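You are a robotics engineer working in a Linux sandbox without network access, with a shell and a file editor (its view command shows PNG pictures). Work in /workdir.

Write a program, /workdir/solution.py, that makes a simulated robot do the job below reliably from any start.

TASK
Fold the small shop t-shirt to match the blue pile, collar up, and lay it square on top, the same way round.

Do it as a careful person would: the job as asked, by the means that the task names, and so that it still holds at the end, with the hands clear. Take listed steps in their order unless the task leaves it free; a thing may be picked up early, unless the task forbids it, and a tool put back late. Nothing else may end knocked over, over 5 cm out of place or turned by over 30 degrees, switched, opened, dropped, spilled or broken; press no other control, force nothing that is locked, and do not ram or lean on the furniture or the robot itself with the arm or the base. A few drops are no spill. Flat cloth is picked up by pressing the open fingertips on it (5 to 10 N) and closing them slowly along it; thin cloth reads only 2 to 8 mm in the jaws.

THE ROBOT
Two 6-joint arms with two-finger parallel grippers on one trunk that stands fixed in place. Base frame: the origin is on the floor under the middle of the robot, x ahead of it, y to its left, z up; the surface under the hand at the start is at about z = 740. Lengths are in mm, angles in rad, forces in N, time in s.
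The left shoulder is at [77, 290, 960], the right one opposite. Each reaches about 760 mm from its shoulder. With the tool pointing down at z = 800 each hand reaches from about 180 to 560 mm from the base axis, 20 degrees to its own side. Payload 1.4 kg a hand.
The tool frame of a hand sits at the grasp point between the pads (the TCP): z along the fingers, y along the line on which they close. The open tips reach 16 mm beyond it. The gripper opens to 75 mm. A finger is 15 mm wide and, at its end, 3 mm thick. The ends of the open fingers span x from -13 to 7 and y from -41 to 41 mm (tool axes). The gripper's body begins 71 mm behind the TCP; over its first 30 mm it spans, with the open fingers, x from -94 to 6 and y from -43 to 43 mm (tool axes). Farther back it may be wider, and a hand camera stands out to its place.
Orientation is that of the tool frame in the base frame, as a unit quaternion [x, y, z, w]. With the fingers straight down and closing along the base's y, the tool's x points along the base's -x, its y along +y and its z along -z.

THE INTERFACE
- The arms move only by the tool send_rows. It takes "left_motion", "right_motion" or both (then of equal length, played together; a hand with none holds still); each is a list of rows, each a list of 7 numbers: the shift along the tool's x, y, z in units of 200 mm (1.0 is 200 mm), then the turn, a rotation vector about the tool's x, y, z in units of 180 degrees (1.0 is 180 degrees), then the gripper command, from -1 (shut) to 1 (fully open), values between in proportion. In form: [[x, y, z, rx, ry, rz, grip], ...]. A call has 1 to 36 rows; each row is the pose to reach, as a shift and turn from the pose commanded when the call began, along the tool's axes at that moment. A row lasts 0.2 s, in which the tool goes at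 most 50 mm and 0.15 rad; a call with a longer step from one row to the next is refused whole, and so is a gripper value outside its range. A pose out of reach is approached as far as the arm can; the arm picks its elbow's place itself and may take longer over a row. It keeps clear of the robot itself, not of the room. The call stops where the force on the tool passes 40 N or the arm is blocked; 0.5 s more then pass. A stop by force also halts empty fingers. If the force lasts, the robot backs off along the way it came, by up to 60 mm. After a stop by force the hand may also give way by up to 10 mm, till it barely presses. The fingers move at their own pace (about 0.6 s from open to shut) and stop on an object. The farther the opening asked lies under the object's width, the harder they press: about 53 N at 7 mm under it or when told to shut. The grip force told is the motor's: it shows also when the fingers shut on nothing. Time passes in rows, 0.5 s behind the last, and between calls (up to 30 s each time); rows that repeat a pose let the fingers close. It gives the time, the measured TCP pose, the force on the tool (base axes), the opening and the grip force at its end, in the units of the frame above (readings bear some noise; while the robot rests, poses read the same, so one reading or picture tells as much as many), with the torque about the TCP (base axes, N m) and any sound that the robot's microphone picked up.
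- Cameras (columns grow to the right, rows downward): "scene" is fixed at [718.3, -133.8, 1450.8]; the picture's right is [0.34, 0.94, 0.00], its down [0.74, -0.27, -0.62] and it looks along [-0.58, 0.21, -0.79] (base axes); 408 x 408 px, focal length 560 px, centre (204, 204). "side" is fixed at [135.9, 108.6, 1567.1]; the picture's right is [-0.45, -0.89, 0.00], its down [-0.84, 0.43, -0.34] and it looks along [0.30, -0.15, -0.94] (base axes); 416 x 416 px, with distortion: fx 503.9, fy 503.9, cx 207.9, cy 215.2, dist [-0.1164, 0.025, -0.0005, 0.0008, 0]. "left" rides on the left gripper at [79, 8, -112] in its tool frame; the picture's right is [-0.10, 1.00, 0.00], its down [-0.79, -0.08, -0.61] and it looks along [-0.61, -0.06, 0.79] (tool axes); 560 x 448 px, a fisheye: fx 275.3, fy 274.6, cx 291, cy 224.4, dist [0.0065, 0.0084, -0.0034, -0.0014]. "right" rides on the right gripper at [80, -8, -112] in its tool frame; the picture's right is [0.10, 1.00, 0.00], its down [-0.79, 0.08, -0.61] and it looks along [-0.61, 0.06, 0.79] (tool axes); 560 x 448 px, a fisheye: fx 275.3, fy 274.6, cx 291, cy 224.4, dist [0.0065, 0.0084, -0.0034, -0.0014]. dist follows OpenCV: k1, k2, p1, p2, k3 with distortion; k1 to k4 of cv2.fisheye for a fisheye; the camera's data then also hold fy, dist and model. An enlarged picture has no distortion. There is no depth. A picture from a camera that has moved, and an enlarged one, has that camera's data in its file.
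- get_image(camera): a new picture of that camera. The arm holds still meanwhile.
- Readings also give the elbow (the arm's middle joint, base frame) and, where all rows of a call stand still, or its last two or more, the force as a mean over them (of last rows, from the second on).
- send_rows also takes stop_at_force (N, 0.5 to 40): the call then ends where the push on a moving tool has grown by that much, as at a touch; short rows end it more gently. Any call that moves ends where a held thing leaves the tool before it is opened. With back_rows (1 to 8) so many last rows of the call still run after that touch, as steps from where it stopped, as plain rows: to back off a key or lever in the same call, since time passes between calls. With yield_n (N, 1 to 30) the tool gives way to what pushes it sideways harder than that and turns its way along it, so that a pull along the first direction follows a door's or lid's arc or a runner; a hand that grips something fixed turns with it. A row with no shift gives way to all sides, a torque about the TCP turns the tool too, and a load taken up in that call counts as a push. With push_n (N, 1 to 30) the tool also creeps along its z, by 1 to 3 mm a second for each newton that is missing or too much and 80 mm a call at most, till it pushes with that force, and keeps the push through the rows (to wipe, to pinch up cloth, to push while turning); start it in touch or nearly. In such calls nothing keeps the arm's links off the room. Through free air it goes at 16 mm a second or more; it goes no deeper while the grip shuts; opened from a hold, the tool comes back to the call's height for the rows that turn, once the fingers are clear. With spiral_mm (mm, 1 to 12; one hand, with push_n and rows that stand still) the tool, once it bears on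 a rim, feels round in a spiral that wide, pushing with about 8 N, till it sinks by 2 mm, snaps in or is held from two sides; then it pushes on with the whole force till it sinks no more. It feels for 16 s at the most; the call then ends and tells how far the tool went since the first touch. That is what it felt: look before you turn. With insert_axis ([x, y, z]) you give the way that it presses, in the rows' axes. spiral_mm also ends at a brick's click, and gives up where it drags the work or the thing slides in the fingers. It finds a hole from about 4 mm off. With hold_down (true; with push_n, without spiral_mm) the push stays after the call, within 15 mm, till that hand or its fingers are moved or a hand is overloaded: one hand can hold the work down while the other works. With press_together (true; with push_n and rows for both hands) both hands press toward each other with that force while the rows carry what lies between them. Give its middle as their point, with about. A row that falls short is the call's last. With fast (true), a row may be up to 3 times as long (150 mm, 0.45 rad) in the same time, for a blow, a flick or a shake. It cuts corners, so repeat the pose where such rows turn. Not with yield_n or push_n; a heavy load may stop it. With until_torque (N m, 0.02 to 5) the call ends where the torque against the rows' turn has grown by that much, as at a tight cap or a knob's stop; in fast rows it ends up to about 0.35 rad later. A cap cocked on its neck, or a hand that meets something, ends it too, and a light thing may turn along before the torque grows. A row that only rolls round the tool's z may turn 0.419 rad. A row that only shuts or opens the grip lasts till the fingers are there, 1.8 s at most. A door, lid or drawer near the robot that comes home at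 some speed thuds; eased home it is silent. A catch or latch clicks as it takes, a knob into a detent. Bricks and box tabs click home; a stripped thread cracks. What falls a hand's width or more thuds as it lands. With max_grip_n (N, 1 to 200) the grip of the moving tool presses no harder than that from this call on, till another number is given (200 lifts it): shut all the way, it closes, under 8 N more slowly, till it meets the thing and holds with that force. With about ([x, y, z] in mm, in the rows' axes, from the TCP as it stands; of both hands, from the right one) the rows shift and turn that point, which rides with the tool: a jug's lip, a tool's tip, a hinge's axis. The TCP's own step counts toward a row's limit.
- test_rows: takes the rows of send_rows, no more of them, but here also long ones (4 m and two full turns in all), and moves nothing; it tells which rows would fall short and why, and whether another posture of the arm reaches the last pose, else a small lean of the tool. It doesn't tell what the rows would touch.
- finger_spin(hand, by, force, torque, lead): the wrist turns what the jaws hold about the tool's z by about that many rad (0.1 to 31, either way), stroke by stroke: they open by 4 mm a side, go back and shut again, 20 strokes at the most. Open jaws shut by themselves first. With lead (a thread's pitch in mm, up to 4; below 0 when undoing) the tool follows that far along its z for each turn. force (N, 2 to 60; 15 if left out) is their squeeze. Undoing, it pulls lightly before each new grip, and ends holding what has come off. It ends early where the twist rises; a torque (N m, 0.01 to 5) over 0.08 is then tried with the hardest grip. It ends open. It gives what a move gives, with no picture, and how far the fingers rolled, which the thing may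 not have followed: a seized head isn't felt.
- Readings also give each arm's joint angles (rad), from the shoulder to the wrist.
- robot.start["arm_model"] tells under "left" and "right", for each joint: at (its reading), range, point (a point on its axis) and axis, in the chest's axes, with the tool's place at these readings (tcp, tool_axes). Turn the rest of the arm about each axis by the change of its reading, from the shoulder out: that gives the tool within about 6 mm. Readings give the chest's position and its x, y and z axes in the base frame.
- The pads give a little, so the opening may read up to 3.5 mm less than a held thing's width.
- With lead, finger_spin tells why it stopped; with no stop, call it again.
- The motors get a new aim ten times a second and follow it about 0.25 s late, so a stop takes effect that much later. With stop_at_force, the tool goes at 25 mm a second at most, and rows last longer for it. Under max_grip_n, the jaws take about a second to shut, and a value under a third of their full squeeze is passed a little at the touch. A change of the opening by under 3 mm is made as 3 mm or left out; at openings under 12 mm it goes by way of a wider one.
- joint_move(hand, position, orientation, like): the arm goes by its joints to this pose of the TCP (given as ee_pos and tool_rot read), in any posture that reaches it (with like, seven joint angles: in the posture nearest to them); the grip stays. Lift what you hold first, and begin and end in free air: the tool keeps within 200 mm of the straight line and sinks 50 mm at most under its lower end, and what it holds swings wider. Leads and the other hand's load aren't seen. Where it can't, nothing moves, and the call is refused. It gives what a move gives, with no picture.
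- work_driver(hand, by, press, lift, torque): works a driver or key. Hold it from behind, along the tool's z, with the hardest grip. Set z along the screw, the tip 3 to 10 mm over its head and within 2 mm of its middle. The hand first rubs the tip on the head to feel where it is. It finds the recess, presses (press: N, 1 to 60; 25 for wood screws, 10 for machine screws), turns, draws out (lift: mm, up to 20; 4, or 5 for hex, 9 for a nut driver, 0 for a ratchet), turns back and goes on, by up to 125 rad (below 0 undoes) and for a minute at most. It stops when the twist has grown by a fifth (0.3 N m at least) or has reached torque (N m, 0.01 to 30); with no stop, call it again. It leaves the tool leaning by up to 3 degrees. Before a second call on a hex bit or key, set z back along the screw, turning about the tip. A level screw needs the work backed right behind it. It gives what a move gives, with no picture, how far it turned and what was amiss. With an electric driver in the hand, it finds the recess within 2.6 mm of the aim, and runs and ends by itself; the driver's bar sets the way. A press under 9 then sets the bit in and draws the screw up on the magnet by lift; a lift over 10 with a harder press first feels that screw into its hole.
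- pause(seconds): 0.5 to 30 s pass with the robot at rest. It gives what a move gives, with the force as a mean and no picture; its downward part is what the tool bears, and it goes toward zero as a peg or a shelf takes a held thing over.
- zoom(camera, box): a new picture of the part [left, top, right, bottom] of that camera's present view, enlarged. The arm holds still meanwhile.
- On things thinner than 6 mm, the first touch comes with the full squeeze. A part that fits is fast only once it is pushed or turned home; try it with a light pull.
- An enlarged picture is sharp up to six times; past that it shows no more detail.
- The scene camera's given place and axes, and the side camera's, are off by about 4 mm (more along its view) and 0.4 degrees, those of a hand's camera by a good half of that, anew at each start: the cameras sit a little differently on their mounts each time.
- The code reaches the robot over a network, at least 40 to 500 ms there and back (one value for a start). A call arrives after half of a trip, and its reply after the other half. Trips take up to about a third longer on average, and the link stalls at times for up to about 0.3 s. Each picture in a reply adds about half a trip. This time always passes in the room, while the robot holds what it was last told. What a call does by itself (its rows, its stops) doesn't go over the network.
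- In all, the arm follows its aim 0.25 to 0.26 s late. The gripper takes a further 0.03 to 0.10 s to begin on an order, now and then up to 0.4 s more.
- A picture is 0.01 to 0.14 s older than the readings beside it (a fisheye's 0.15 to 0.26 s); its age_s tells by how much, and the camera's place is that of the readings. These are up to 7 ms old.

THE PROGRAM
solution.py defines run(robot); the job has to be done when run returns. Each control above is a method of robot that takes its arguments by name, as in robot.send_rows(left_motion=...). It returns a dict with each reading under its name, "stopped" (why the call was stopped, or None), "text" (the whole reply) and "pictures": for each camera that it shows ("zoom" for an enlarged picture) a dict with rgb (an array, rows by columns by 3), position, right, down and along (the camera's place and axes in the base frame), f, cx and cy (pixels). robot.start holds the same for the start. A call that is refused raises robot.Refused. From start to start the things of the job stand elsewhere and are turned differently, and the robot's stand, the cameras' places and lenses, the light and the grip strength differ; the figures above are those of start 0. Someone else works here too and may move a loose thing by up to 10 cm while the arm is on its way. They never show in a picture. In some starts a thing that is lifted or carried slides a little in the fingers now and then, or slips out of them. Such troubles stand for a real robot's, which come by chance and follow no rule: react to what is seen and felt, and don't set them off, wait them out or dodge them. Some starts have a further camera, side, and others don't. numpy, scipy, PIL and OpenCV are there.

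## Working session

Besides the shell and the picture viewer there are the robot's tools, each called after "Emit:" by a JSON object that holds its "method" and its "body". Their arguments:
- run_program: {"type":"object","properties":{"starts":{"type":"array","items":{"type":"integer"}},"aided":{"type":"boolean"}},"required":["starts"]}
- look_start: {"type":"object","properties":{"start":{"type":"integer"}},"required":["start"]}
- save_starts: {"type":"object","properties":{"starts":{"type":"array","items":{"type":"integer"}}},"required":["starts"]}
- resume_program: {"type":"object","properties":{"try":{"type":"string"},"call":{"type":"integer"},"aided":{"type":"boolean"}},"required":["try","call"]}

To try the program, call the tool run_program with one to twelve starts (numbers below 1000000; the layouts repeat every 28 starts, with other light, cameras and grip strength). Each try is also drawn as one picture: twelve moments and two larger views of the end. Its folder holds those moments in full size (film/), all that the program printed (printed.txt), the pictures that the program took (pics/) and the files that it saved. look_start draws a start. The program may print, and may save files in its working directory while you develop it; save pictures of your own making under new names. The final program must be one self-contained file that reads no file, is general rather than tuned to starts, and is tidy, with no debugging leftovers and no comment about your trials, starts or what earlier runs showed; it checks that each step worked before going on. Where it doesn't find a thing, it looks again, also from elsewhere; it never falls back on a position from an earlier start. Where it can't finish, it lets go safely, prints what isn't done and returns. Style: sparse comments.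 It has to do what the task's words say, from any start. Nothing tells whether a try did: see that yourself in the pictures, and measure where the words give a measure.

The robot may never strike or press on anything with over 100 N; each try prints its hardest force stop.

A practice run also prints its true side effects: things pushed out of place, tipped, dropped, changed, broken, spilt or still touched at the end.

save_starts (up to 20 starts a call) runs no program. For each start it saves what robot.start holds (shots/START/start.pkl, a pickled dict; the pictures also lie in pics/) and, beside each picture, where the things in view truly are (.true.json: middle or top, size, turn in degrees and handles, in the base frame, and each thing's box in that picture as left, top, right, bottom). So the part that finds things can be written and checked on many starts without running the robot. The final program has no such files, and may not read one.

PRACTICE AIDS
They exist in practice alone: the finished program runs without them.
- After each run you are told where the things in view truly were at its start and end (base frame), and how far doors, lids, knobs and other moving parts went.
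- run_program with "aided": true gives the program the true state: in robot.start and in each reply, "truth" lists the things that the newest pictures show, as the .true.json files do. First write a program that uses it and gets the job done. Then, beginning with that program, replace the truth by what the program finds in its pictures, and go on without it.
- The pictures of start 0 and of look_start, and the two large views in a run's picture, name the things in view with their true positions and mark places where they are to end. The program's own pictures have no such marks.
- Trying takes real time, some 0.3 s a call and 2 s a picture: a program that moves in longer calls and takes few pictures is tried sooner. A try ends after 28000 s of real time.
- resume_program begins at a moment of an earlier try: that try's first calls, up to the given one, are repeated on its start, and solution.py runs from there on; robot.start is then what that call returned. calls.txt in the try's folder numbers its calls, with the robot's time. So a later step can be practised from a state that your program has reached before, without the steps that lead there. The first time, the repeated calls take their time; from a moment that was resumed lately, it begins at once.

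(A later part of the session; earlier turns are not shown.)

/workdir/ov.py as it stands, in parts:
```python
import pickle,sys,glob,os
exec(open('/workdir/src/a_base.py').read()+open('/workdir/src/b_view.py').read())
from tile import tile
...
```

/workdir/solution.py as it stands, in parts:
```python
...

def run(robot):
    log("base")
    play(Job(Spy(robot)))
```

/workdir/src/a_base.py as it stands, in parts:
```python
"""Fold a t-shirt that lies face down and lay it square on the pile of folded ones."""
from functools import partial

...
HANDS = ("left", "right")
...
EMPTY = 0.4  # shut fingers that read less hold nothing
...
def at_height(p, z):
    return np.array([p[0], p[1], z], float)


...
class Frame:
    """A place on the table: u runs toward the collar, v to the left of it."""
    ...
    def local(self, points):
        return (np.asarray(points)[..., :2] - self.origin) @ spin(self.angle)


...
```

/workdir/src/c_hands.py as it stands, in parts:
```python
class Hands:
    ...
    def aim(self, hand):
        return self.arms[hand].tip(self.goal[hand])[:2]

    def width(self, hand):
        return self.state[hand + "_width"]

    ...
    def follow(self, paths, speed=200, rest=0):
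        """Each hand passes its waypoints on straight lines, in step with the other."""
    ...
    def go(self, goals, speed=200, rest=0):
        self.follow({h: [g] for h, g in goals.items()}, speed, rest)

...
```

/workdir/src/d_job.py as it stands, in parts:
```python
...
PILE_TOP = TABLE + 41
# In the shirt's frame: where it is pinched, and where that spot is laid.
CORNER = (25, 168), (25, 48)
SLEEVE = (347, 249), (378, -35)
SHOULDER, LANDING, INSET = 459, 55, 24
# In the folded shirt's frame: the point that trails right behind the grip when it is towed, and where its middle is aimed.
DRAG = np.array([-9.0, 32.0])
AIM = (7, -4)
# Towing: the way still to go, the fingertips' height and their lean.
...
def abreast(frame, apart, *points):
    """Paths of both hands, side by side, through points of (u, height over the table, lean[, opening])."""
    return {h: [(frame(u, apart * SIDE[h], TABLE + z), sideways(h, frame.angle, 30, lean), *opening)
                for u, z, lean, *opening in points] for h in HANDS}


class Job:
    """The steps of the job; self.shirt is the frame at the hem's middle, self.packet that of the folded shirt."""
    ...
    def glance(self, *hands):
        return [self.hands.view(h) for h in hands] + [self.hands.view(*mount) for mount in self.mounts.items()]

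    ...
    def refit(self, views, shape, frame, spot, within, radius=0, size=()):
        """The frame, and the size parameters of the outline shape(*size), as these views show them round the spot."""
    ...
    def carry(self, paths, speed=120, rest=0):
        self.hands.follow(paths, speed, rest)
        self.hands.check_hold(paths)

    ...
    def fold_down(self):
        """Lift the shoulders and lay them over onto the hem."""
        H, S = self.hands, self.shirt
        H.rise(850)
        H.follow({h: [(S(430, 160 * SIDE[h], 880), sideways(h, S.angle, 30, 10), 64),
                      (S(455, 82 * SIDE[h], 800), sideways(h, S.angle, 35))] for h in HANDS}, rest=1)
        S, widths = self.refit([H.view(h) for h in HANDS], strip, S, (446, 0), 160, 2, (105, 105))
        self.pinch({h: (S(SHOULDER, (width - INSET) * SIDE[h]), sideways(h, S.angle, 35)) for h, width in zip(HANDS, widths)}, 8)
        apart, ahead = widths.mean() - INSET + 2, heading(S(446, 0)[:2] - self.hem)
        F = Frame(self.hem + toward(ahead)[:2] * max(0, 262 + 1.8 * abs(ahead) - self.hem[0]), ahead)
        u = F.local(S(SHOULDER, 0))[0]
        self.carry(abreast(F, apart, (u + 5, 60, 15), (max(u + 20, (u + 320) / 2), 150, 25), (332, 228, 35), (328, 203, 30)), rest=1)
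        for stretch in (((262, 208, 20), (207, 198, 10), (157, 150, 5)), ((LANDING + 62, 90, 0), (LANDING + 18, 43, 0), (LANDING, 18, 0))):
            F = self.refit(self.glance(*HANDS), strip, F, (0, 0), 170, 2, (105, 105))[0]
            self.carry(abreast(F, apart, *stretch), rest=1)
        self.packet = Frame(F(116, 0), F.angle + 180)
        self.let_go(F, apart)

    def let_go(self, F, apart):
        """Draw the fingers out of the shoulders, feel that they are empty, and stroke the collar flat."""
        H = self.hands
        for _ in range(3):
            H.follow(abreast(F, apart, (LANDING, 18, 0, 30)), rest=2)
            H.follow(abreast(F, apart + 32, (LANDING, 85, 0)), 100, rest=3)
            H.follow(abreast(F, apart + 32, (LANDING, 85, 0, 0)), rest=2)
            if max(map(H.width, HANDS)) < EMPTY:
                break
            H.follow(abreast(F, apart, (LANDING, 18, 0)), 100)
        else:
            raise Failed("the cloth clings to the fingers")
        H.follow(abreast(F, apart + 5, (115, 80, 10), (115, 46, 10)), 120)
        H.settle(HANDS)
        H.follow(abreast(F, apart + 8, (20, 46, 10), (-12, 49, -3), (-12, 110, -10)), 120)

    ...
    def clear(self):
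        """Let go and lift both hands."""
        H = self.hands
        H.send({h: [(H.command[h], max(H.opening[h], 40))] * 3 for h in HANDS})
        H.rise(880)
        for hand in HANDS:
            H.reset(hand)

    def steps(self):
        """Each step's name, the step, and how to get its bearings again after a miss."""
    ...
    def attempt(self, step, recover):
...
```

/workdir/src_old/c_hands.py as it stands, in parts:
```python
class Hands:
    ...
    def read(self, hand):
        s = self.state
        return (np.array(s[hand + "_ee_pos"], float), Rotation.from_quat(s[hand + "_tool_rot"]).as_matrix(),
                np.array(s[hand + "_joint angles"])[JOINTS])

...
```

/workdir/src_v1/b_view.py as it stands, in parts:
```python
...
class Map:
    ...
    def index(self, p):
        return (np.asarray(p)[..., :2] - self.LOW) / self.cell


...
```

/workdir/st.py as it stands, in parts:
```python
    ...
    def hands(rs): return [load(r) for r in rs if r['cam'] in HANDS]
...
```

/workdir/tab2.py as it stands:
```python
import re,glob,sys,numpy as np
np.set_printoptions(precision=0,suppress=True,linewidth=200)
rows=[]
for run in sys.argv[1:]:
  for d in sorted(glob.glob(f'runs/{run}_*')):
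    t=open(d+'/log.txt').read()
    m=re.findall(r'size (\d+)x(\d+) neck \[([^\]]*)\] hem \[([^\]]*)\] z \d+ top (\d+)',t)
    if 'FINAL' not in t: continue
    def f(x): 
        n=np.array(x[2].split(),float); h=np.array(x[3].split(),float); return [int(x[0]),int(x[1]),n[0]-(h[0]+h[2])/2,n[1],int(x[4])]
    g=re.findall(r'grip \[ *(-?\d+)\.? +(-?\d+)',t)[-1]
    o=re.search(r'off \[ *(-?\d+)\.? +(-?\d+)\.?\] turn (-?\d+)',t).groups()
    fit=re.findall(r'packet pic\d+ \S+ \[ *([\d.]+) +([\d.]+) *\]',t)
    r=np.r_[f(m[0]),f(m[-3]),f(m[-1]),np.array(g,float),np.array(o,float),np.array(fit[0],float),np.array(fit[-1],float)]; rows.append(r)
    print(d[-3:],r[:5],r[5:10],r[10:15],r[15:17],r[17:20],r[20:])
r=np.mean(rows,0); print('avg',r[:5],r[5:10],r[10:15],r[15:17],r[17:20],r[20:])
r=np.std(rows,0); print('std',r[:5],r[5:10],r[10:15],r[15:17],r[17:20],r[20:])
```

```bash
cd /workdir && python3 - <<'E'
p='src/d_job.py'; s=open(p).read()
def rep(a,b):
    global s
    assert s.count(a)==1,(a,s.count(a))
    s=s.replace(a,b)
rep("(25, 168), (25, 48)","(25, 168), (25, 42)"); rep("(347, 249), (378, -35)","(347, 249), (378, -41)")
rep("459, 55, 24","459, 52, 22"); rep("[-9.0, 32.0]","[-9.0, 18.0]"); rep("AIM = (7, -4)","AIM = (9, -4)")
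a=s.index("        u = F.local(S(SHOULDER, 0))[0]"); b=s.index("    def let_go(")
s=s[:a]+'''        u = F.local(S(SHOULDER, 0))[0]
        try:
            self.carry(abreast(F, apart, (u + 5, 60, 15), (max(u + 20, (u + 320) / 2), 150, 25), (332, 228, 35), (328, 203, 30)), rest=1)
            F = self.find_hem(F)
            self.carry(abreast(F, apart, (262, 208, 20), (207, 198, 10), (157, 150, 5)), rest=1)
            F = self.find_hem(F)
            F = Frame(F(0, -6), F.angle)  # towing will shift the top layer the other way
            self.carry(abreast(F, apart, (LANDING + 62, 90, 0), (LANDING + 18, 43, 0), (LANDING, 18, 0)), rest=1)
        except Missed:
            H.follow(abreast(S, apart, (SHOULDER - 40, 140, 15), (SHOULDER, 15, 0)), 120)
            raise
        self.packet = Frame(F(116, 0), F.angle + 180)
        self.let_go(F, apart)

    def find_hem(self, guess):
        return self.refit(self.glance(*HANDS), strip, guess, (0, 0), 170, 2, (105, 105))[0]

'''+s[b:]
rep('''        """Let go and lift both hands."""
        H = self.hands
''','''        """Set down what is held, let go and lift both hands."""
        H = self.hands
        for hand in HANDS:
            p, R = H.aim(hand)
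            if H.opening[hand] == 0 and H.width(hand) > EMPTY and p[2] > PILE_TOP + 25:
                H.go({hand: (at_height(p, PILE_TOP + 25), R)}, 100)
''')
open(p,'w').write(s)
open('src/z_run.py','w').write('''

def run(robot):
    job = Job(robot)
    for name, step, recover in job.steps():
        try:
            job.attempt(step, recover)
        except Failed as reason:
            print(f"Not done: could not {name}: {reason}.")
            with suppress(Missed, robot.Refused):
                job.clear()
            return
    print("The shirt lies folded on the pile.")
''')
p='src/a_base.py'; s=open(p).read()
rep("from functools","from contextlib import suppress\nfrom functools"); open(p,'w').write(s)
open('final.sh','w').write("cat src/a_base.py src/b_view.py src/c_hands.py src/d_job.py src/z_run.py > solution.py\n")
E
python3 build.py f1; time sh dryall.sh; grep -h TOW /tmp/dry*.txt | cut -c1-90
```

```text
  TOW (400,69)@12.0 [  0.4 -55. ] [12. 13. 14. 15. 17. 18. 19. 20. 21. 22. 23.]
  TOW (400,-20)@6.0 [  0.1 -25. ] [ 6.  7.  9. 10. 12. 13. 14. 16. 17. 18. 20.]
  TOW (430,18)@366.0 [  0. -25.] [ 6.  6.  7.  7.  8.  8.  9.  9. 10. 10. 11.]
  TOW (430,-9)@348.0 [  0. -10.] [-12. -11. -11. -10. -10. -10. -10. -10. -10. -11. -11.]
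  TOW (430,-22)@354.0 [  0. -10.] [-6. -5. -4. -3. -2. -1. -1.  0.  1.  1.  2.]
  TOW (400,-38)@12.0 [  0.2 -40. ] [12. 15. 17. 19. 21. 22. 24. 25. 27. 28. 29.]
  TOW (460,29)@6.0 [0.4 5. ] [  6.   2.  -1.  -4.  -7. -10. -12. -15. -18. -21. -24.]
  TOW (430,63)@354.0 [0.2 5. ] [-6. -6. -6. -6. -6. -6. -7. -7. -7. -8. -8.]
  TOW (400,-42)@6.0 [  0. -25.] [ 6.  6.  6.  6.  7.  7.  8.  8.  9. 10. 11.]
  TOW (400,-18)@6.0 [  0.1 -40. ] [ 6.  7.  7.  8.  8.  9. 10. 10. 11. 12. 13.]
  TOW (460,-5)@12.0 [ 0.6 20. ] [ 12.   8.   5.   2.  -1.  -4.  -7.  -9. -12. -15. -18.]
  TOW (400,98)@372.0 [  0.4 -55. ] [12. 14. 15. 17. 18. 19. 21. 22. 23. 25. 26.]
  TOW (400,101)@354.0 [  0. -25.] [-6. -4. -2. -1.  0.  1.  3.  4.  4.  5.  6.]
  TOW (430,-25)@360.0 [  0.1 -10. ] [  0.  -3.  -5.  -7.  -9. -11. -13. -14. -16. -17. -19
  TOW (400,-60)@366.0 [  0.1 -40. ] [ 6.  7.  9. 10. 11. 12. 13. 14. 14. 15. 16.]
  TOW (400,52)@366.0 [  0. -25.] [6. 6. 7. 7. 8. 8. 8. 8. 9. 9. 9.]
  TOW (430,-60)@348.0 [0.2 5. ] [-12. -12. -13. -13. -13. -14. -14. -15. -16. -16. -17.]
  TOW (460,32)@354.0 [ 0.5 20. ] [ -6.  -8. -10. -11. -13. -15. -16. -18. -20. -22. -24.]
  TOW (400,70)@6.0 [  0. -25.] [6. 6. 6. 7. 7. 7. 8. 8. 8. 9. 9.]
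  TOW (430,-36)@354.0 [  0. -10.] [-6. -6. -6. -6. -6. -6. -6. -5. -5. -4. -3.]
  TOW (430,30)@366.0 [0.2 5. ] [6. 6. 7. 7. 7. 8. 8. 8. 8. 8. 8.]
  TOW (430,-60)@366.0 [  0. -10.] [6. 5. 5. 4. 4. 4. 3. 3. 3. 2. 2.]
real	1m9.868s
user	2m14.313s
sys	0m1.112s
```

Emit:
{"method": "run_program", "body": {"starts": [588,589,591,595,596,602,603,607,610,612,613,615], "aided": true}}

```text
start 588: the program ran to its end; ended at 382 s after 236 calls; force stops 0; side effects: none; picture: runs/059_start588/film.png
truly, at the start (base frame, mm): small shop t-shirt middle [484.0, 31.0, 742.0], its own corners (two of the hem, then the upper outer ends) [[255.0, -188.0, 742.0], [200.0, 172.0, 743.0], [568.0, 322.0, 743.0], [651.0, -221.0, 743.0]], the middle of its top edge [705.0, 65.0, 742.0], 100% lying open; folded blue t-shirt middle [320.0, -361.0, 771.0], turned -67.0 degrees; folded blue t-shirt middle [327.0, -352.0, 750.0], turned -69.0 degrees
truly, at the end (base frame, mm): small shop t-shirt middle [308.0, -362.0, 795.0], its own corners (two of the hem, then the upper outer ends) [[391.0, -276.0, 792.0], [407.0, -362.0, 787.0], [357.0, -400.0, 804.0], [342.0, -372.0, 812.0]], the middle of its top edge [406.0, -313.0, 787.0], 27% lying open; folded blue t-shirt middle [320.0, -364.0, 771.0], turned -66.0 degrees; folded blue t-shirt middle [327.0, -352.0, 750.0], turned -69.0 degrees; red pack middle [413.0, 820.0, 751.0], turned 0.0 degrees

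start 589: the program ran to its end; ended at 353 s after 243 calls; force stops 0; side effects: none; picture: runs/059_start589/film.png
truly, at the start (base frame, mm): small shop t-shirt middle [505.0, -23.0, 742.0], its own corners (two of the hem, then the upper outer ends) [[236.0, -192.0, 742.0], [255.0, 172.0, 743.0], [646.0, 244.0, 743.0], [617.0, -304.0, 743.0]], the middle of its top edge [729.0, -35.0, 742.0], 100% lying open; folded blue t-shirt middle [424.0, -450.0, 771.0], turned -70.0 degrees; folded blue t-shirt middle [433.0, -438.0, 750.0], turned -73.0 degrees
truly, at the end (base frame, mm): small shop t-shirt middle [427.0, -455.0, 793.0], its own corners (two of the hem, then the upper outer ends) [[524.0, -404.0, 792.0], [530.0, -465.0, 794.0], [464.0, -428.0, 786.0], [456.0, -490.0, 796.0]], the middle of its top edge [534.0, -420.0, 791.0], 28% lying open; folded blue t-shirt middle [424.0, -450.0, 771.0], turned -70.0 degrees; folded blue t-shirt middle [433.0, -438.0, 750.0], turned -73.0 degrees; red pack middle [463.0, 770.0, 751.0], turned 0.0 degrees

start 591: the program ran to its end; ended at 451 s after 295 calls; force stops 0; side effects: none; picture: runs/059_start591/film.png
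truly, at the start (base frame, mm): small shop t-shirt middle [555.0, 155.0, 742.0], its own corners (two of the hem, then the upper outer ends) [[289.0, -19.0, 742.0], [301.0, 346.0, 743.0], [691.0, 425.0, 743.0], [673.0, -124.0, 743.0]], the middle of its top edge [779.0, 148.0, 742.0], 100% lying open; folded blue t-shirt middle [462.0, -398.0, 771.0], turned -114.0 degrees; folded blue t-shirt middle [472.0, -394.0, 750.0], turned -117.0 degrees
truly, at the end (base frame, mm): small shop t-shirt middle [461.0, -392.0, 794.0], its own corners (two of the hem, then the upper outer ends) [[570.0, -417.0, 792.0], [545.0, -482.0, 791.0], [481.0, -460.0, 791.0], [456.0, -409.0, 794.0]], the middle of its top edge [565.0, -430.0, 791.0], 28% lying open; folded blue t-shirt middle [462.0, -398.0, 771.0], turned -114.0 degrees; folded blue t-shirt middle [472.0, -394.0, 750.0], turned -117.0 degrees

start 595: the program ran to its end; ended at 385 s after 259 calls; force stops 0; side effects: none; picture: runs/059_start595/film.png
truly, at the start (base frame, mm): small shop t-shirt middle [520.0, 143.0, 742.0], its own corners (two of the hem, then the upper outer ends) [[287.0, -73.0, 742.0], [238.0, 289.0, 743.0], [608.0, 432.0, 743.0], [683.0, -111.0, 743.0]], the middle of its top edge [742.0, 174.0, 742.0], 100% lying open
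truly, at the end (base frame, mm): small shop t-shirt middle [551.0, -401.0, 795.0], its own corners (two of the hem, then the upper outer ends) [[667.0, -351.0, 794.0], [652.0, -450.0, 785.0], [585.0, -366.0, 792.0], [573.0, -434.0, 791.0]], the middle of its top edge [655.0, -400.0, 786.0], 26% lying open; folded blue t-shirt middle [553.0, -400.0, 771.0], turned -82.0 degrees; folded blue t-shirt middle [565.0, -389.0, 750.0], turned -85.0 degrees

start 596: the program ran to its end; ended at 483 s after 258 calls; force stops 0; side effects: none; picture: runs/059_start596/film.png
truly, at the start (base frame, mm): small shop t-shirt middle [479.0, -76.0, 742.0], its own corners (two of the hem, then the upper outer ends) [[306.0, -341.0, 742.0], [171.0, -3.0, 743.0], [495.0, 226.0, 743.0], [699.0, -283.0, 743.0]], the middle of its top edge [687.0, 8.0, 742.0], 100% lying open; folded blue t-shirt middle [442.0, -534.0, 771.0], turned -88.0 degrees; folded blue t-shirt middle [451.0, -528.0, 750.0], turned -90.0 degrees
truly, at the end (base frame, mm): small shop t-shirt middle [440.0, -536.0, 796.0], its own corners (two of the hem, then the upper outer ends) [[536.0, -507.0, 787.0], [526.0, -551.0, 791.0], [445.0, -625.0, 793.0], [456.0, -461.0, 798.0]], the middle of its top edge [551.0, -545.0, 789.0], 26% lying open; folded blue t-shirt middle [442.0, -535.0, 771.0], turned -88.0 degrees; folded blue t-shirt middle [451.0, -528.0, 750.0], turned -90.0 degrees; red pack middle [413.0, 720.0, 751.0], turned 0.0 degrees; laptop charger middle [298.0, 815.0, 753.0], turned -90.0 degrees; blue mouse middle [383.0, 815.0, 754.0], turned -90.0 degrees
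failed see that it lies square Failed(Missed("the shirt's print does not lie over the pile's"))

start 602: the program ran to its end; ended at 394 s after 239 calls; force stops 0; side effects: none; picture: runs/059_start602/film.png
truly, at the start (base frame, mm): small shop t-shirt middle [496.0, 23.0, 742.0], its own corners (two of the hem, then the upper outer ends) [[224.0, -140.0, 742.0], [250.0, 224.0, 743.0], [643.0, 288.0, 743.0], [602.0, -260.0, 743.0]], the middle of its top edge [719.0, 7.0, 742.0], 100% lying open; folded blue t-shirt middle [423.0, -468.0, 771.0], turned -61.0 degrees; folded blue t-shirt middle [430.0, -459.0, 750.0], turned -64.0 degrees
truly, at the end (base frame, mm): small shop t-shirt middle [418.0, -457.0, 794.0], its own corners (two of the hem, then the upper outer ends) [[504.0, -359.0, 785.0], [500.0, -436.0, 791.0], [480.0, -507.0, 805.0], [358.0, -360.0, 775.0]], the middle of its top edge [522.0, -420.0, 789.0], 28% lying open; folded blue t-shirt middle [424.0, -470.0, 771.0], turned -61.0 degrees; folded blue t-shirt middle [430.0, -459.0, 750.0], turned -64.0 degrees; red pack middle [463.0, 770.0, 751.0], turned 0.0 degrees

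start 603: the program ran to its end; ended at 493 s after 259 calls; force stops 0; side effects: none; picture: runs/059_start603/film.png
truly, at the start (base frame, mm): small shop t-shirt middle [480.0, 123.0, 742.0], its own corners (two of the hem, then the upper outer ends) [[205.0, -36.0, 742.0], [237.0, 328.0, 743.0], [630.0, 386.0, 743.0], [583.0, -161.0, 743.0]], the middle of its top edge [703.0, 104.0, 742.0], 100% lying open; folded blue t-shirt middle [416.0, -400.0, 771.0], turned -114.0 degrees; folded blue t-shirt middle [426.0, -396.0, 750.0], turned -116.0 degrees
truly, at the end (base frame, mm): small shop t-shirt middle [424.0, -406.0, 794.0], its own corners (two of the hem, then the upper outer ends) [[536.0, -430.0, 788.0], [497.0, -503.0, 794.0], [467.0, -404.0, 788.0], [415.0, -454.0, 803.0]], the middle of its top edge [515.0, -468.0, 791.0], 28% lying open; folded blue t-shirt middle [416.0, -401.0, 771.0], turned -114.0 degrees; folded blue t-shirt middle [426.0, -396.0, 750.0], turned -116.0 degrees

start 607: the program ran to its end; ended at 410 s after 261 calls; force stops 0; side effects: none; picture: runs/059_start607/film.png
truly, at the start (base frame, mm): small shop t-shirt middle [547.0, 82.0, 742.0], its own corners (two of the hem, then the upper outer ends) [[301.0, -119.0, 742.0], [275.0, 245.0, 743.0], [653.0, 365.0, 743.0], [694.0, -183.0, 743.0]], the middle of its top edge [770.0, 98.0, 742.0], 100% lying open; folded blue t-shirt middle [534.0, -435.0, 771.0], turned -108.0 degrees; folded blue t-shirt middle [544.0, -434.0, 750.0], turned -110.0 degrees
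truly, at the end (base frame, mm): small shop t-shirt middle [533.0, -433.0, 793.0], its own corners (two of the hem, then the upper outer ends) [[661.0, -425.0, 787.0], [624.0, -547.0, 796.0], [532.0, -527.0, 791.0], [564.0, -358.0, 800.0]], the middle of its top edge [635.0, -480.0, 797.0], 29% lying open; folded blue t-shirt middle [534.0, -435.0, 771.0], turned -108.0 degrees; folded blue t-shirt middle [544.0, -434.0, 750.0], turned -110.0 degrees

start 610: the program ran to its end; ended at 377 s after 241 calls; force stops 0; side effects: none; picture: runs/059_start610/film.png
truly, at the start (base frame, mm): small shop t-shirt middle [483.0, -17.0, 742.0], its own corners (two of the hem, then the upper outer ends) [[321.0, -290.0, 742.0], [172.0, 43.0, 743.0], [487.0, 285.0, 743.0], [711.0, -216.0, 743.0]], the middle of its top edge [688.0, 74.0, 742.0], 100% lying open; folded blue t-shirt middle [314.0, -455.0, 771.0], turned -109.0 degrees; folded blue t-shirt middle [324.0, -453.0, 750.0], turned -112.0 degrees
truly, at the end (base frame, mm): small shop t-shirt middle [313.0, -456.0, 795.0], its own corners (two of the hem, then the upper outer ends) [[434.0, -462.0, 792.0], [402.0, -499.0, 789.0], [348.0, -487.0, 804.0], [310.0, -500.0, 796.0]], the middle of its top edge [414.0, -499.0, 789.0], 26% lying open; folded blue t-shirt middle [314.0, -455.0, 771.0], turned -109.0 degrees; folded blue t-shirt middle [324.0, -453.0, 750.0], turned -112.0 degrees; red pack middle [413.0, 770.0, 751.0], turned 0.0 degrees

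start 612: the program ran to its end; ended at 383 s after 260 calls; force stops 0; side effects: none; picture: runs/059_start612/film.png
truly, at the start (base frame, mm): small shop t-shirt middle [500.0, 54.0, 742.0], its own corners (two of the hem, then the upper outer ends) [[264.0, -158.0, 742.0], [220.0, 204.0, 743.0], [592.0, 342.0, 743.0], [659.0, -203.0, 743.0]], the middle of its top edge [722.0, 82.0, 742.0], 100% lying open; folded blue t-shirt middle [373.0, -378.0, 771.0], turned -81.0 degrees; folded blue t-shirt middle [384.0, -366.0, 750.0], turned -83.0 degrees
truly, at the end (base frame, mm): small shop t-shirt middle [361.0, -384.0, 797.0], its own corners (two of the hem, then the upper outer ends) [[470.0, -339.0, 793.0], [434.0, -369.0, 783.0], [391.0, -406.0, 799.0], [368.0, -387.0, 808.0]], the middle of its top edge [460.0, -370.0, 790.0], 25% lying open; folded blue t-shirt middle [373.0, -378.0, 771.0], turned -81.0 degrees; folded blue t-shirt middle [384.0, -366.0, 750.0], turned -83.0 degrees

start 613: the program ran to its end; ended at 418 s after 276 calls; force stops 0; side effects: none; picture: runs/059_start613/film.png
truly, at the start (base frame, mm): small shop t-shirt middle [501.0, 48.0, 742.0], its own corners (two of the hem, then the upper outer ends) [[286.0, -185.0, 742.0], [208.0, 171.0, 743.0], [567.0, 343.0, 743.0], [683.0, -194.0, 743.0]], the middle of its top edge [720.0, 95.0, 742.0], 100% lying open
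truly, at the end (base frame, mm): small shop t-shirt middle [505.0, -423.0, 793.0], its own corners (two of the hem, then the upper outer ends) [[605.0, -439.0, 791.0], [578.0, -504.0, 789.0], [493.0, -491.0, 791.0], [513.0, -481.0, 799.0]], the middle of its top edge [608.0, -470.0, 775.0], 26% lying open; folded blue t-shirt middle [496.0, -420.0, 771.0], turned -118.0 degrees; folded blue t-shirt middle [506.0, -416.0, 750.0], turned -121.0 degrees
failed see that it lies square Failed(Missed("the shirt's print does not lie over the pile's"))

start 615: the program ran to its end; ended at 452 s after 259 calls; force stops 0; side effects: none; picture: runs/059_start615/film.png
truly, at the start (base frame, mm): small shop t-shirt middle [554.0, 101.0, 742.0], its own corners (two of the hem, then the upper outer ends) [[314.0, -107.0, 742.0], [277.0, 256.0, 743.0], [652.0, 387.0, 743.0], [708.0, -159.0, 743.0]], the middle of its top edge [777.0, 124.0, 742.0], 100% lying open; folded blue t-shirt middle [510.0, -421.0, 771.0], turned -115.0 degrees; folded blue t-shirt middle [520.0, -416.0, 750.0], turned -118.0 degrees
truly, at the end (base frame, mm): small shop t-shirt middle [505.0, -412.0, 796.0], its own corners (two of the hem, then the upper outer ends) [[627.0, -408.0, 791.0], [587.0, -506.0, 789.0], [499.0, -480.0, 790.0], [544.0, -396.0, 786.0]], the middle of its top edge [599.0, -469.0, 791.0], 27% lying open; folded blue t-shirt middle [510.0, -421.0, 771.0], turned -115.0 degrees; folded blue t-shirt middle [520.0, -416.0, 750.0], turned -118.0 degrees
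```

```bash
cd /workdir; grep -E 'MISSED|FAILED|>>' runs/059_*/log.txt | cut -c1-150; python3 tab2.py 059; python3 st.py 059 end; cp v/t.png v/a.png; python3 st.py 059 turned; cp v/t.png v/b.png
```

```text
runs/059_start589/log.txt:  MISSED stopped in row 5 (left hand): the held thing left the tool; the commanded pose is now the measured one
runs/059_start591/log.txt:  MISSED the fingers have no hold of the cloth
runs/059_start596/log.txt:  MISSED the shirt's print does not lie over the pile's
runs/059_start596/log.txt:  MISSED the shirt's print does not lie over the pile's
runs/059_start596/log.txt:  MISSED the shirt's print does not lie over the pile's
runs/059_start596/log.txt:FAILED Traceback (most recent call last):
runs/059_start613/log.txt:  MISSED the shirt's print does not lie over the pile's
runs/059_start613/log.txt:  MISSED the shirt's print does not lie over the pile's
runs/059_start613/log.txt:  MISSED the shirt's print does not lie over the pile's
runs/059_start613/log.txt:FAILED Traceback (most recent call last):
588 [212. 207.   6.   1. 783.] [206. 218.   9.   2. 775.] [203. 204.   8.  -4. 823.] [-37. -65.] [-5. 10.  3.] [229. 219. 229. 220.]
589 [218. 205.   7.  17. 777.] [214. 212.  10.   7. 772.] [212. 213.  10.   9. 815.] [-23. -72.] [ 2. -6. -6.] [230. 210. 228. 214.]
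591 [220. 206.  -3.  14. 786.] [213. 205.  -6.  21. 783.] [210. 215.  -2.  15. 823.] [ 27. -65.] [ 5.  6. -4.] [234. 214. 233. 210.]
595 [228. 209. -10.  14. 781.] [227. 204.  -7.  19. 776.] [215. 202.  -4.  -6. 823.] [ -1. -72.] [ 2.  3. -6.] [233. 217. 228. 216.]
596 [221. 187.  12.  -9. 783.] [216. 186.  20.  -6. 775.] [211. 192.  20. -20. 824.] [ -8. -60.] [4. 4. 1.] [229. 202. 222. 197.]
602 [228. 212. -10.   1. 781.] [222. 215.  -4.  -9. 773.] [206. 223.   8. -13. 822.] [-40. -63.] [ 4. 13. -2.] [232. 225. 234. 221.]
603 [222. 198.   0.   4. 781.] [222. 199.   0.  -6. 776.] [212. 211.  -0.  -8. 821.] [ -2. -70.] [10.  1. -7.] [233. 206. 227. 205.]
607 [221. 223. -10.  10. 780.] [225. 224.  -9.  -2. 775.] [219. 212.  -9. -13. 827.] [ 24. -66.] [ 4.  6. -3.] [234. 225. 239. 227.]
610 [222. 192.   6.  -8. 776.] [224. 187.  11.  -0. 774.] [216. 200.   2.  -6. 822.] [-16. -62.] [ 5. -1. -1.] [233. 200. 228. 204.]
612 [224. 199. -10.   1. 783.] [228. 191.  -8.   7. 780.] [205. 196.   6.  -7. 825.] [-22. -61.] [-6. -1.  2.] [233. 204. 232. 205.]
613 [227. 182. -27. -15. 798.] [225. 180.  18.  -1. 774.] [221. 192.  14.  -4. 816.] [ 20. -62.] [10.  8.  2.] [222. 197. 230. 198.]
615 [222. 206.  -8.   6. 784.] [225. 210.  -5. -11. 774.] [192. 216.  -3. -14. 824.] [ 22. -65.] [-1.  5.  2.] [230. 218. 235. 221.]
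avg [222. 202.  -4.   3. 783.] [221. 203.   3.   2. 776.] [210. 206.   4.  -6. 822.] [ -5. -65.] [ 3.  4. -2.] [231. 211. 230. 212.]
std [ 4. 11. 10. 10.  5.] [ 6. 13. 10. 10.  3.] [ 8. 10.  8.  9.  3.] [23.  4.] [5. 5. 3.] [3. 9. 4. 9.]
```

View /workdir/v/a.png

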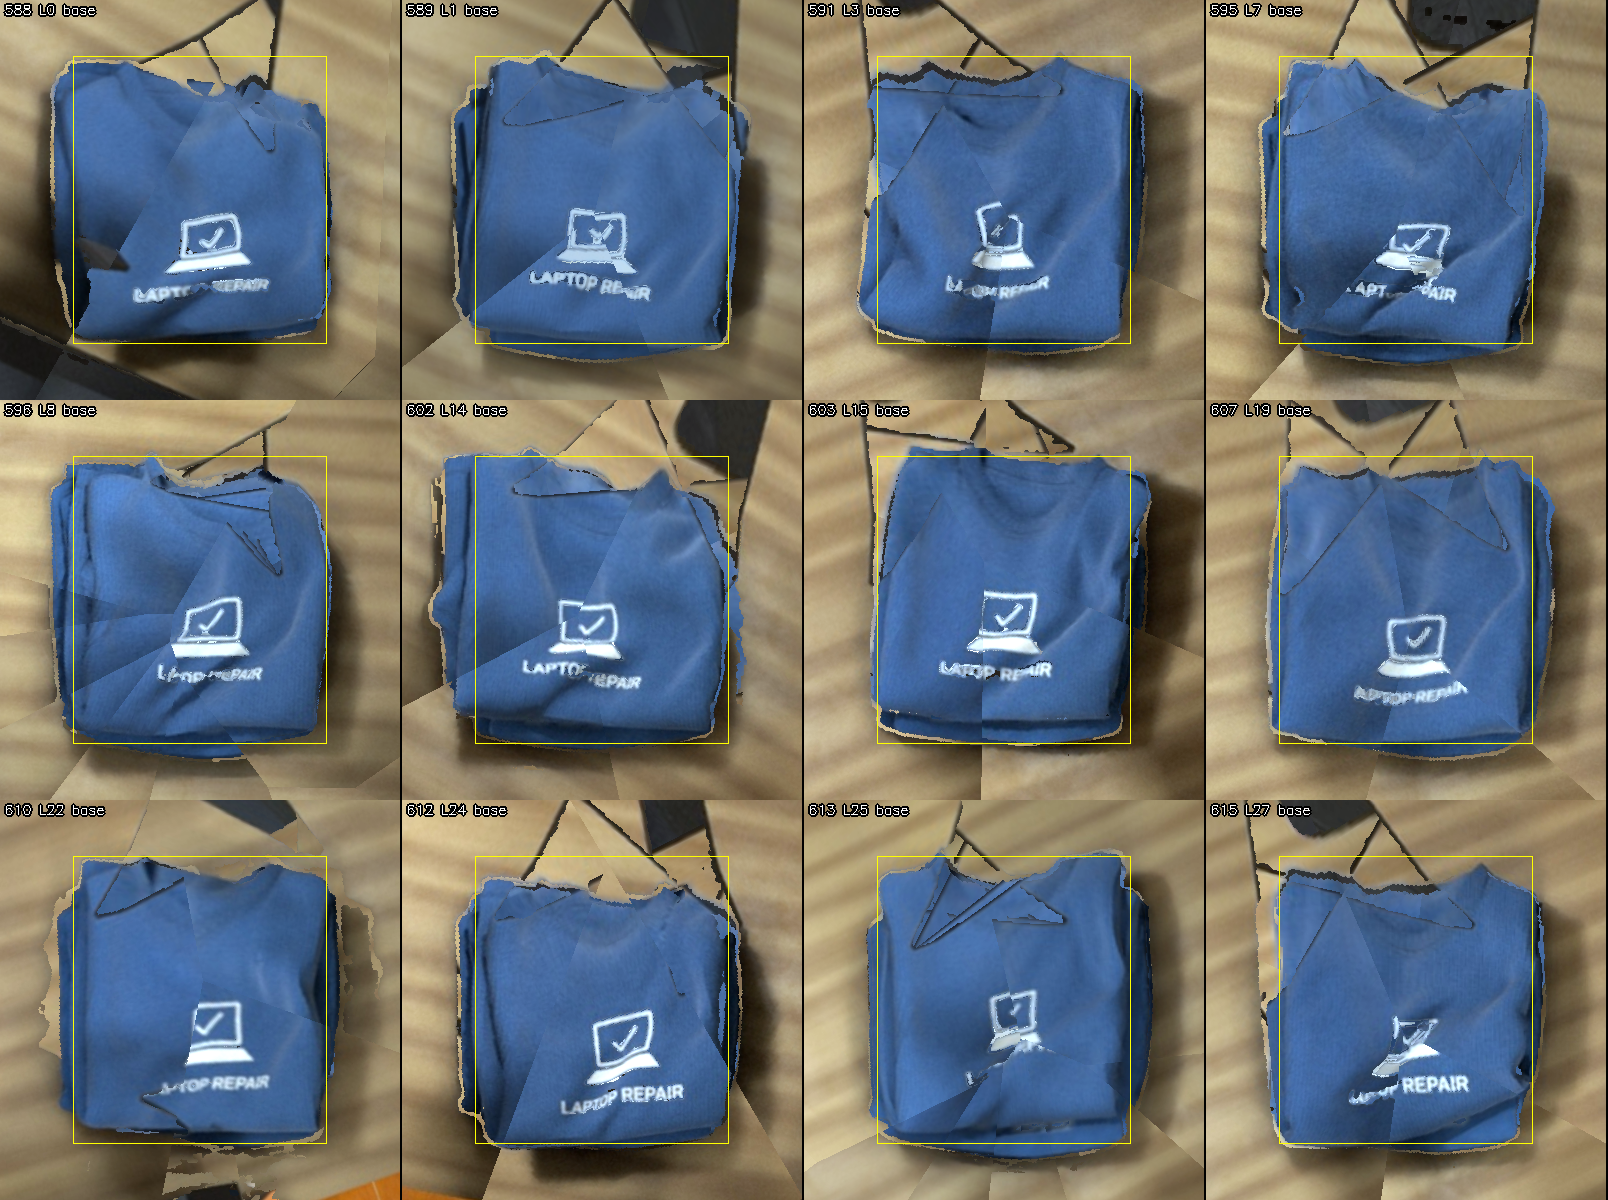

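View /workdir/v/b.png

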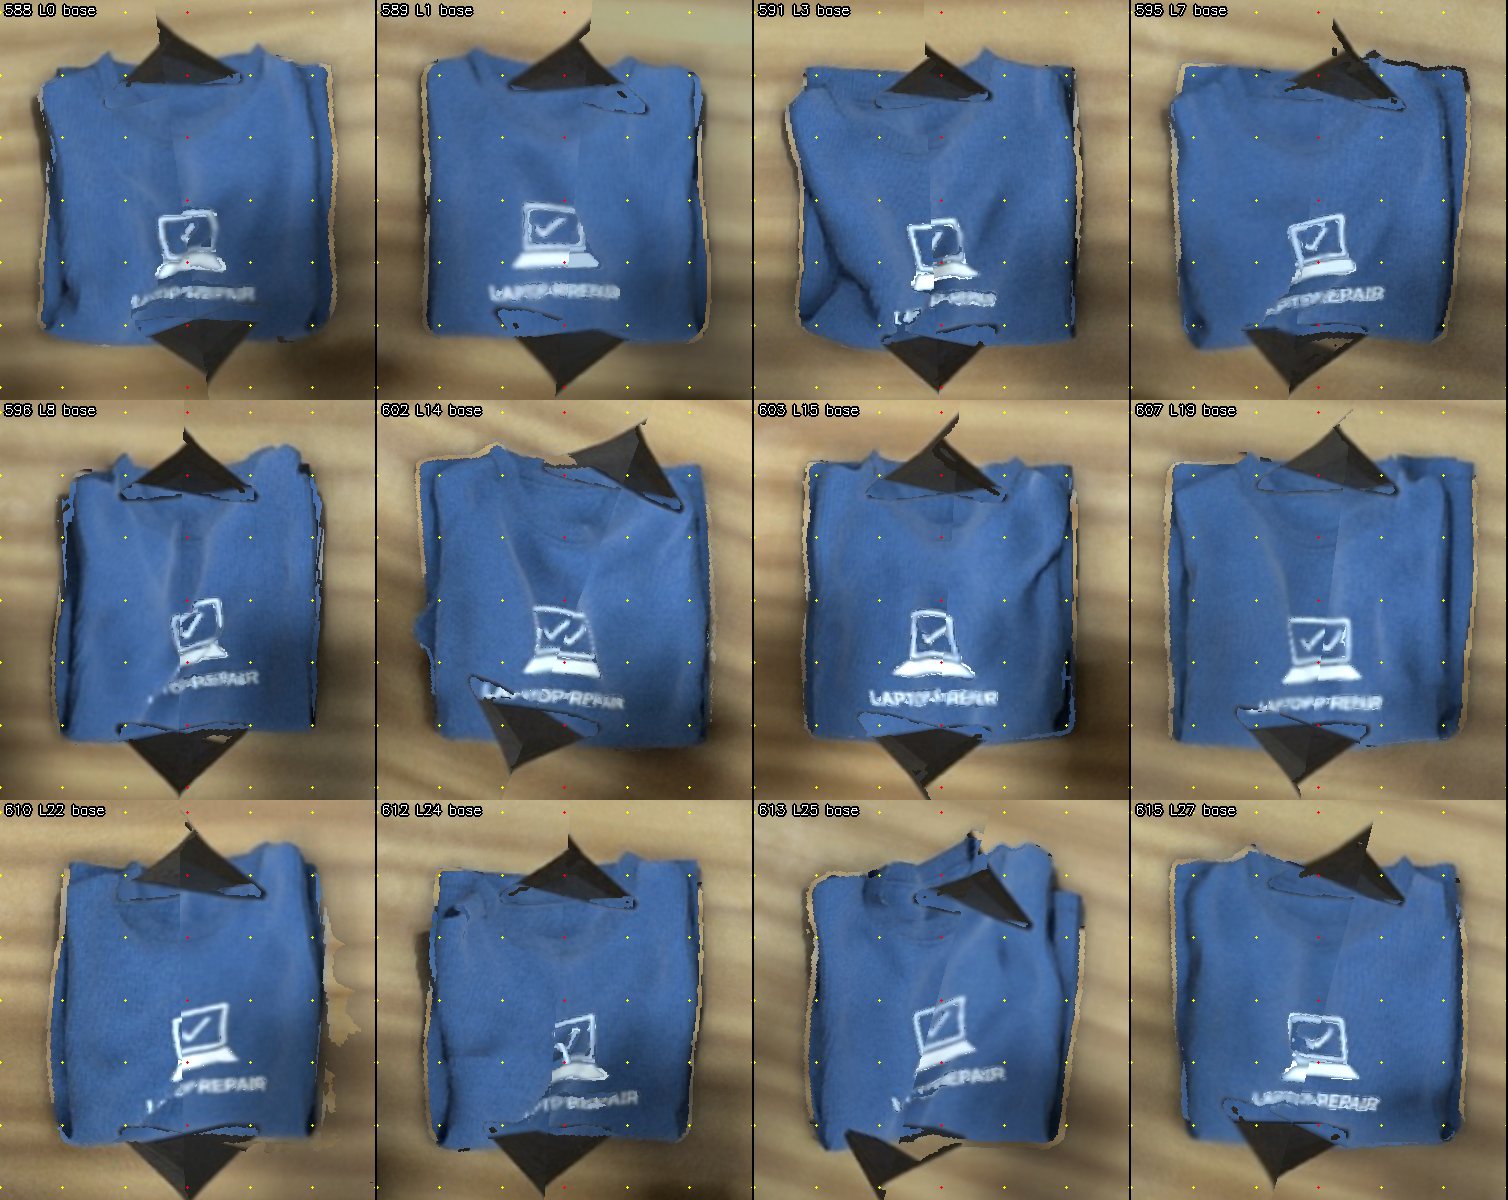

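```bash
cd /workdir && ls && ls src && cat final.sh && cat build.py && wc -l src/*.py
```

```text
base.txt
beam.py
build.py
cal1.pkl
cal1.py
cal2.py
cam.py
dry.py
dryall.sh
e1.py
e2.py
e3.py
final.sh
kin.py
layouts.pkl
lib0.py
mid.py
mont.py
o1.py
ov.py
pics
runs
shots
sn.py
snaps.py
solution.py
src
src_old
src_v1
src_v2
src_v3
src_v4
src_v5
st.py
start0
stiff.py
sum.sh
survey.py
t1.py
t2.py
tab.py
tab2.py
tcal.py
tile.py
tl.py
tp.py
tp2.py
tpl.py
v
a_base.py
b_view.py
c_hands.py
d_job.py
dbg.py
e10.py
e11.py
e12.py
e13.py
e14.py
e15.py
e16.py
e17.py
e18.py
e19.py
e4.py
e5.py
e6.py
e7.py
e8.py
e9.py
f1.py
g1.py
g2.py
g3.py
x_common.py
z_run.py
cat src/a_base.py src/b_view.py src/c_hands.py src/d_job.py src/z_run.py > solution.py
import sys
# usage: build.py part part ...
open('solution.py','w').write(''.join(open(f'src/{f}.py').read() for f in ['a_base','b_view','c_hands','d_job','dbg']+sys.argv[1:]))
  181 src/a_base.py
  266 src/b_view.py
  174 src/c_hands.py
  436 src/d_job.py
  105 src/dbg.py
   17 src/e10.py
   12 src/e11.py
   16 src/e12.py
   23 src/e13.py
   26 src/e14.py
   29 src/e15.py
   26 src/e16.py
   32 src/e17.py
   23 src/e18.py
   15 src/e19.py
   40 src/e4.py
   15 src/e5.py
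   14 src/e6.py
   27 src/e7.py
   34 src/e8.py
   39 src/e9.py
    4 src/f1.py
   20 src/g1.py
   14 src/g2.py
   16 src/g3.py
   83 src/x_common.py
   13 src/z_run.py
 1700 total
```

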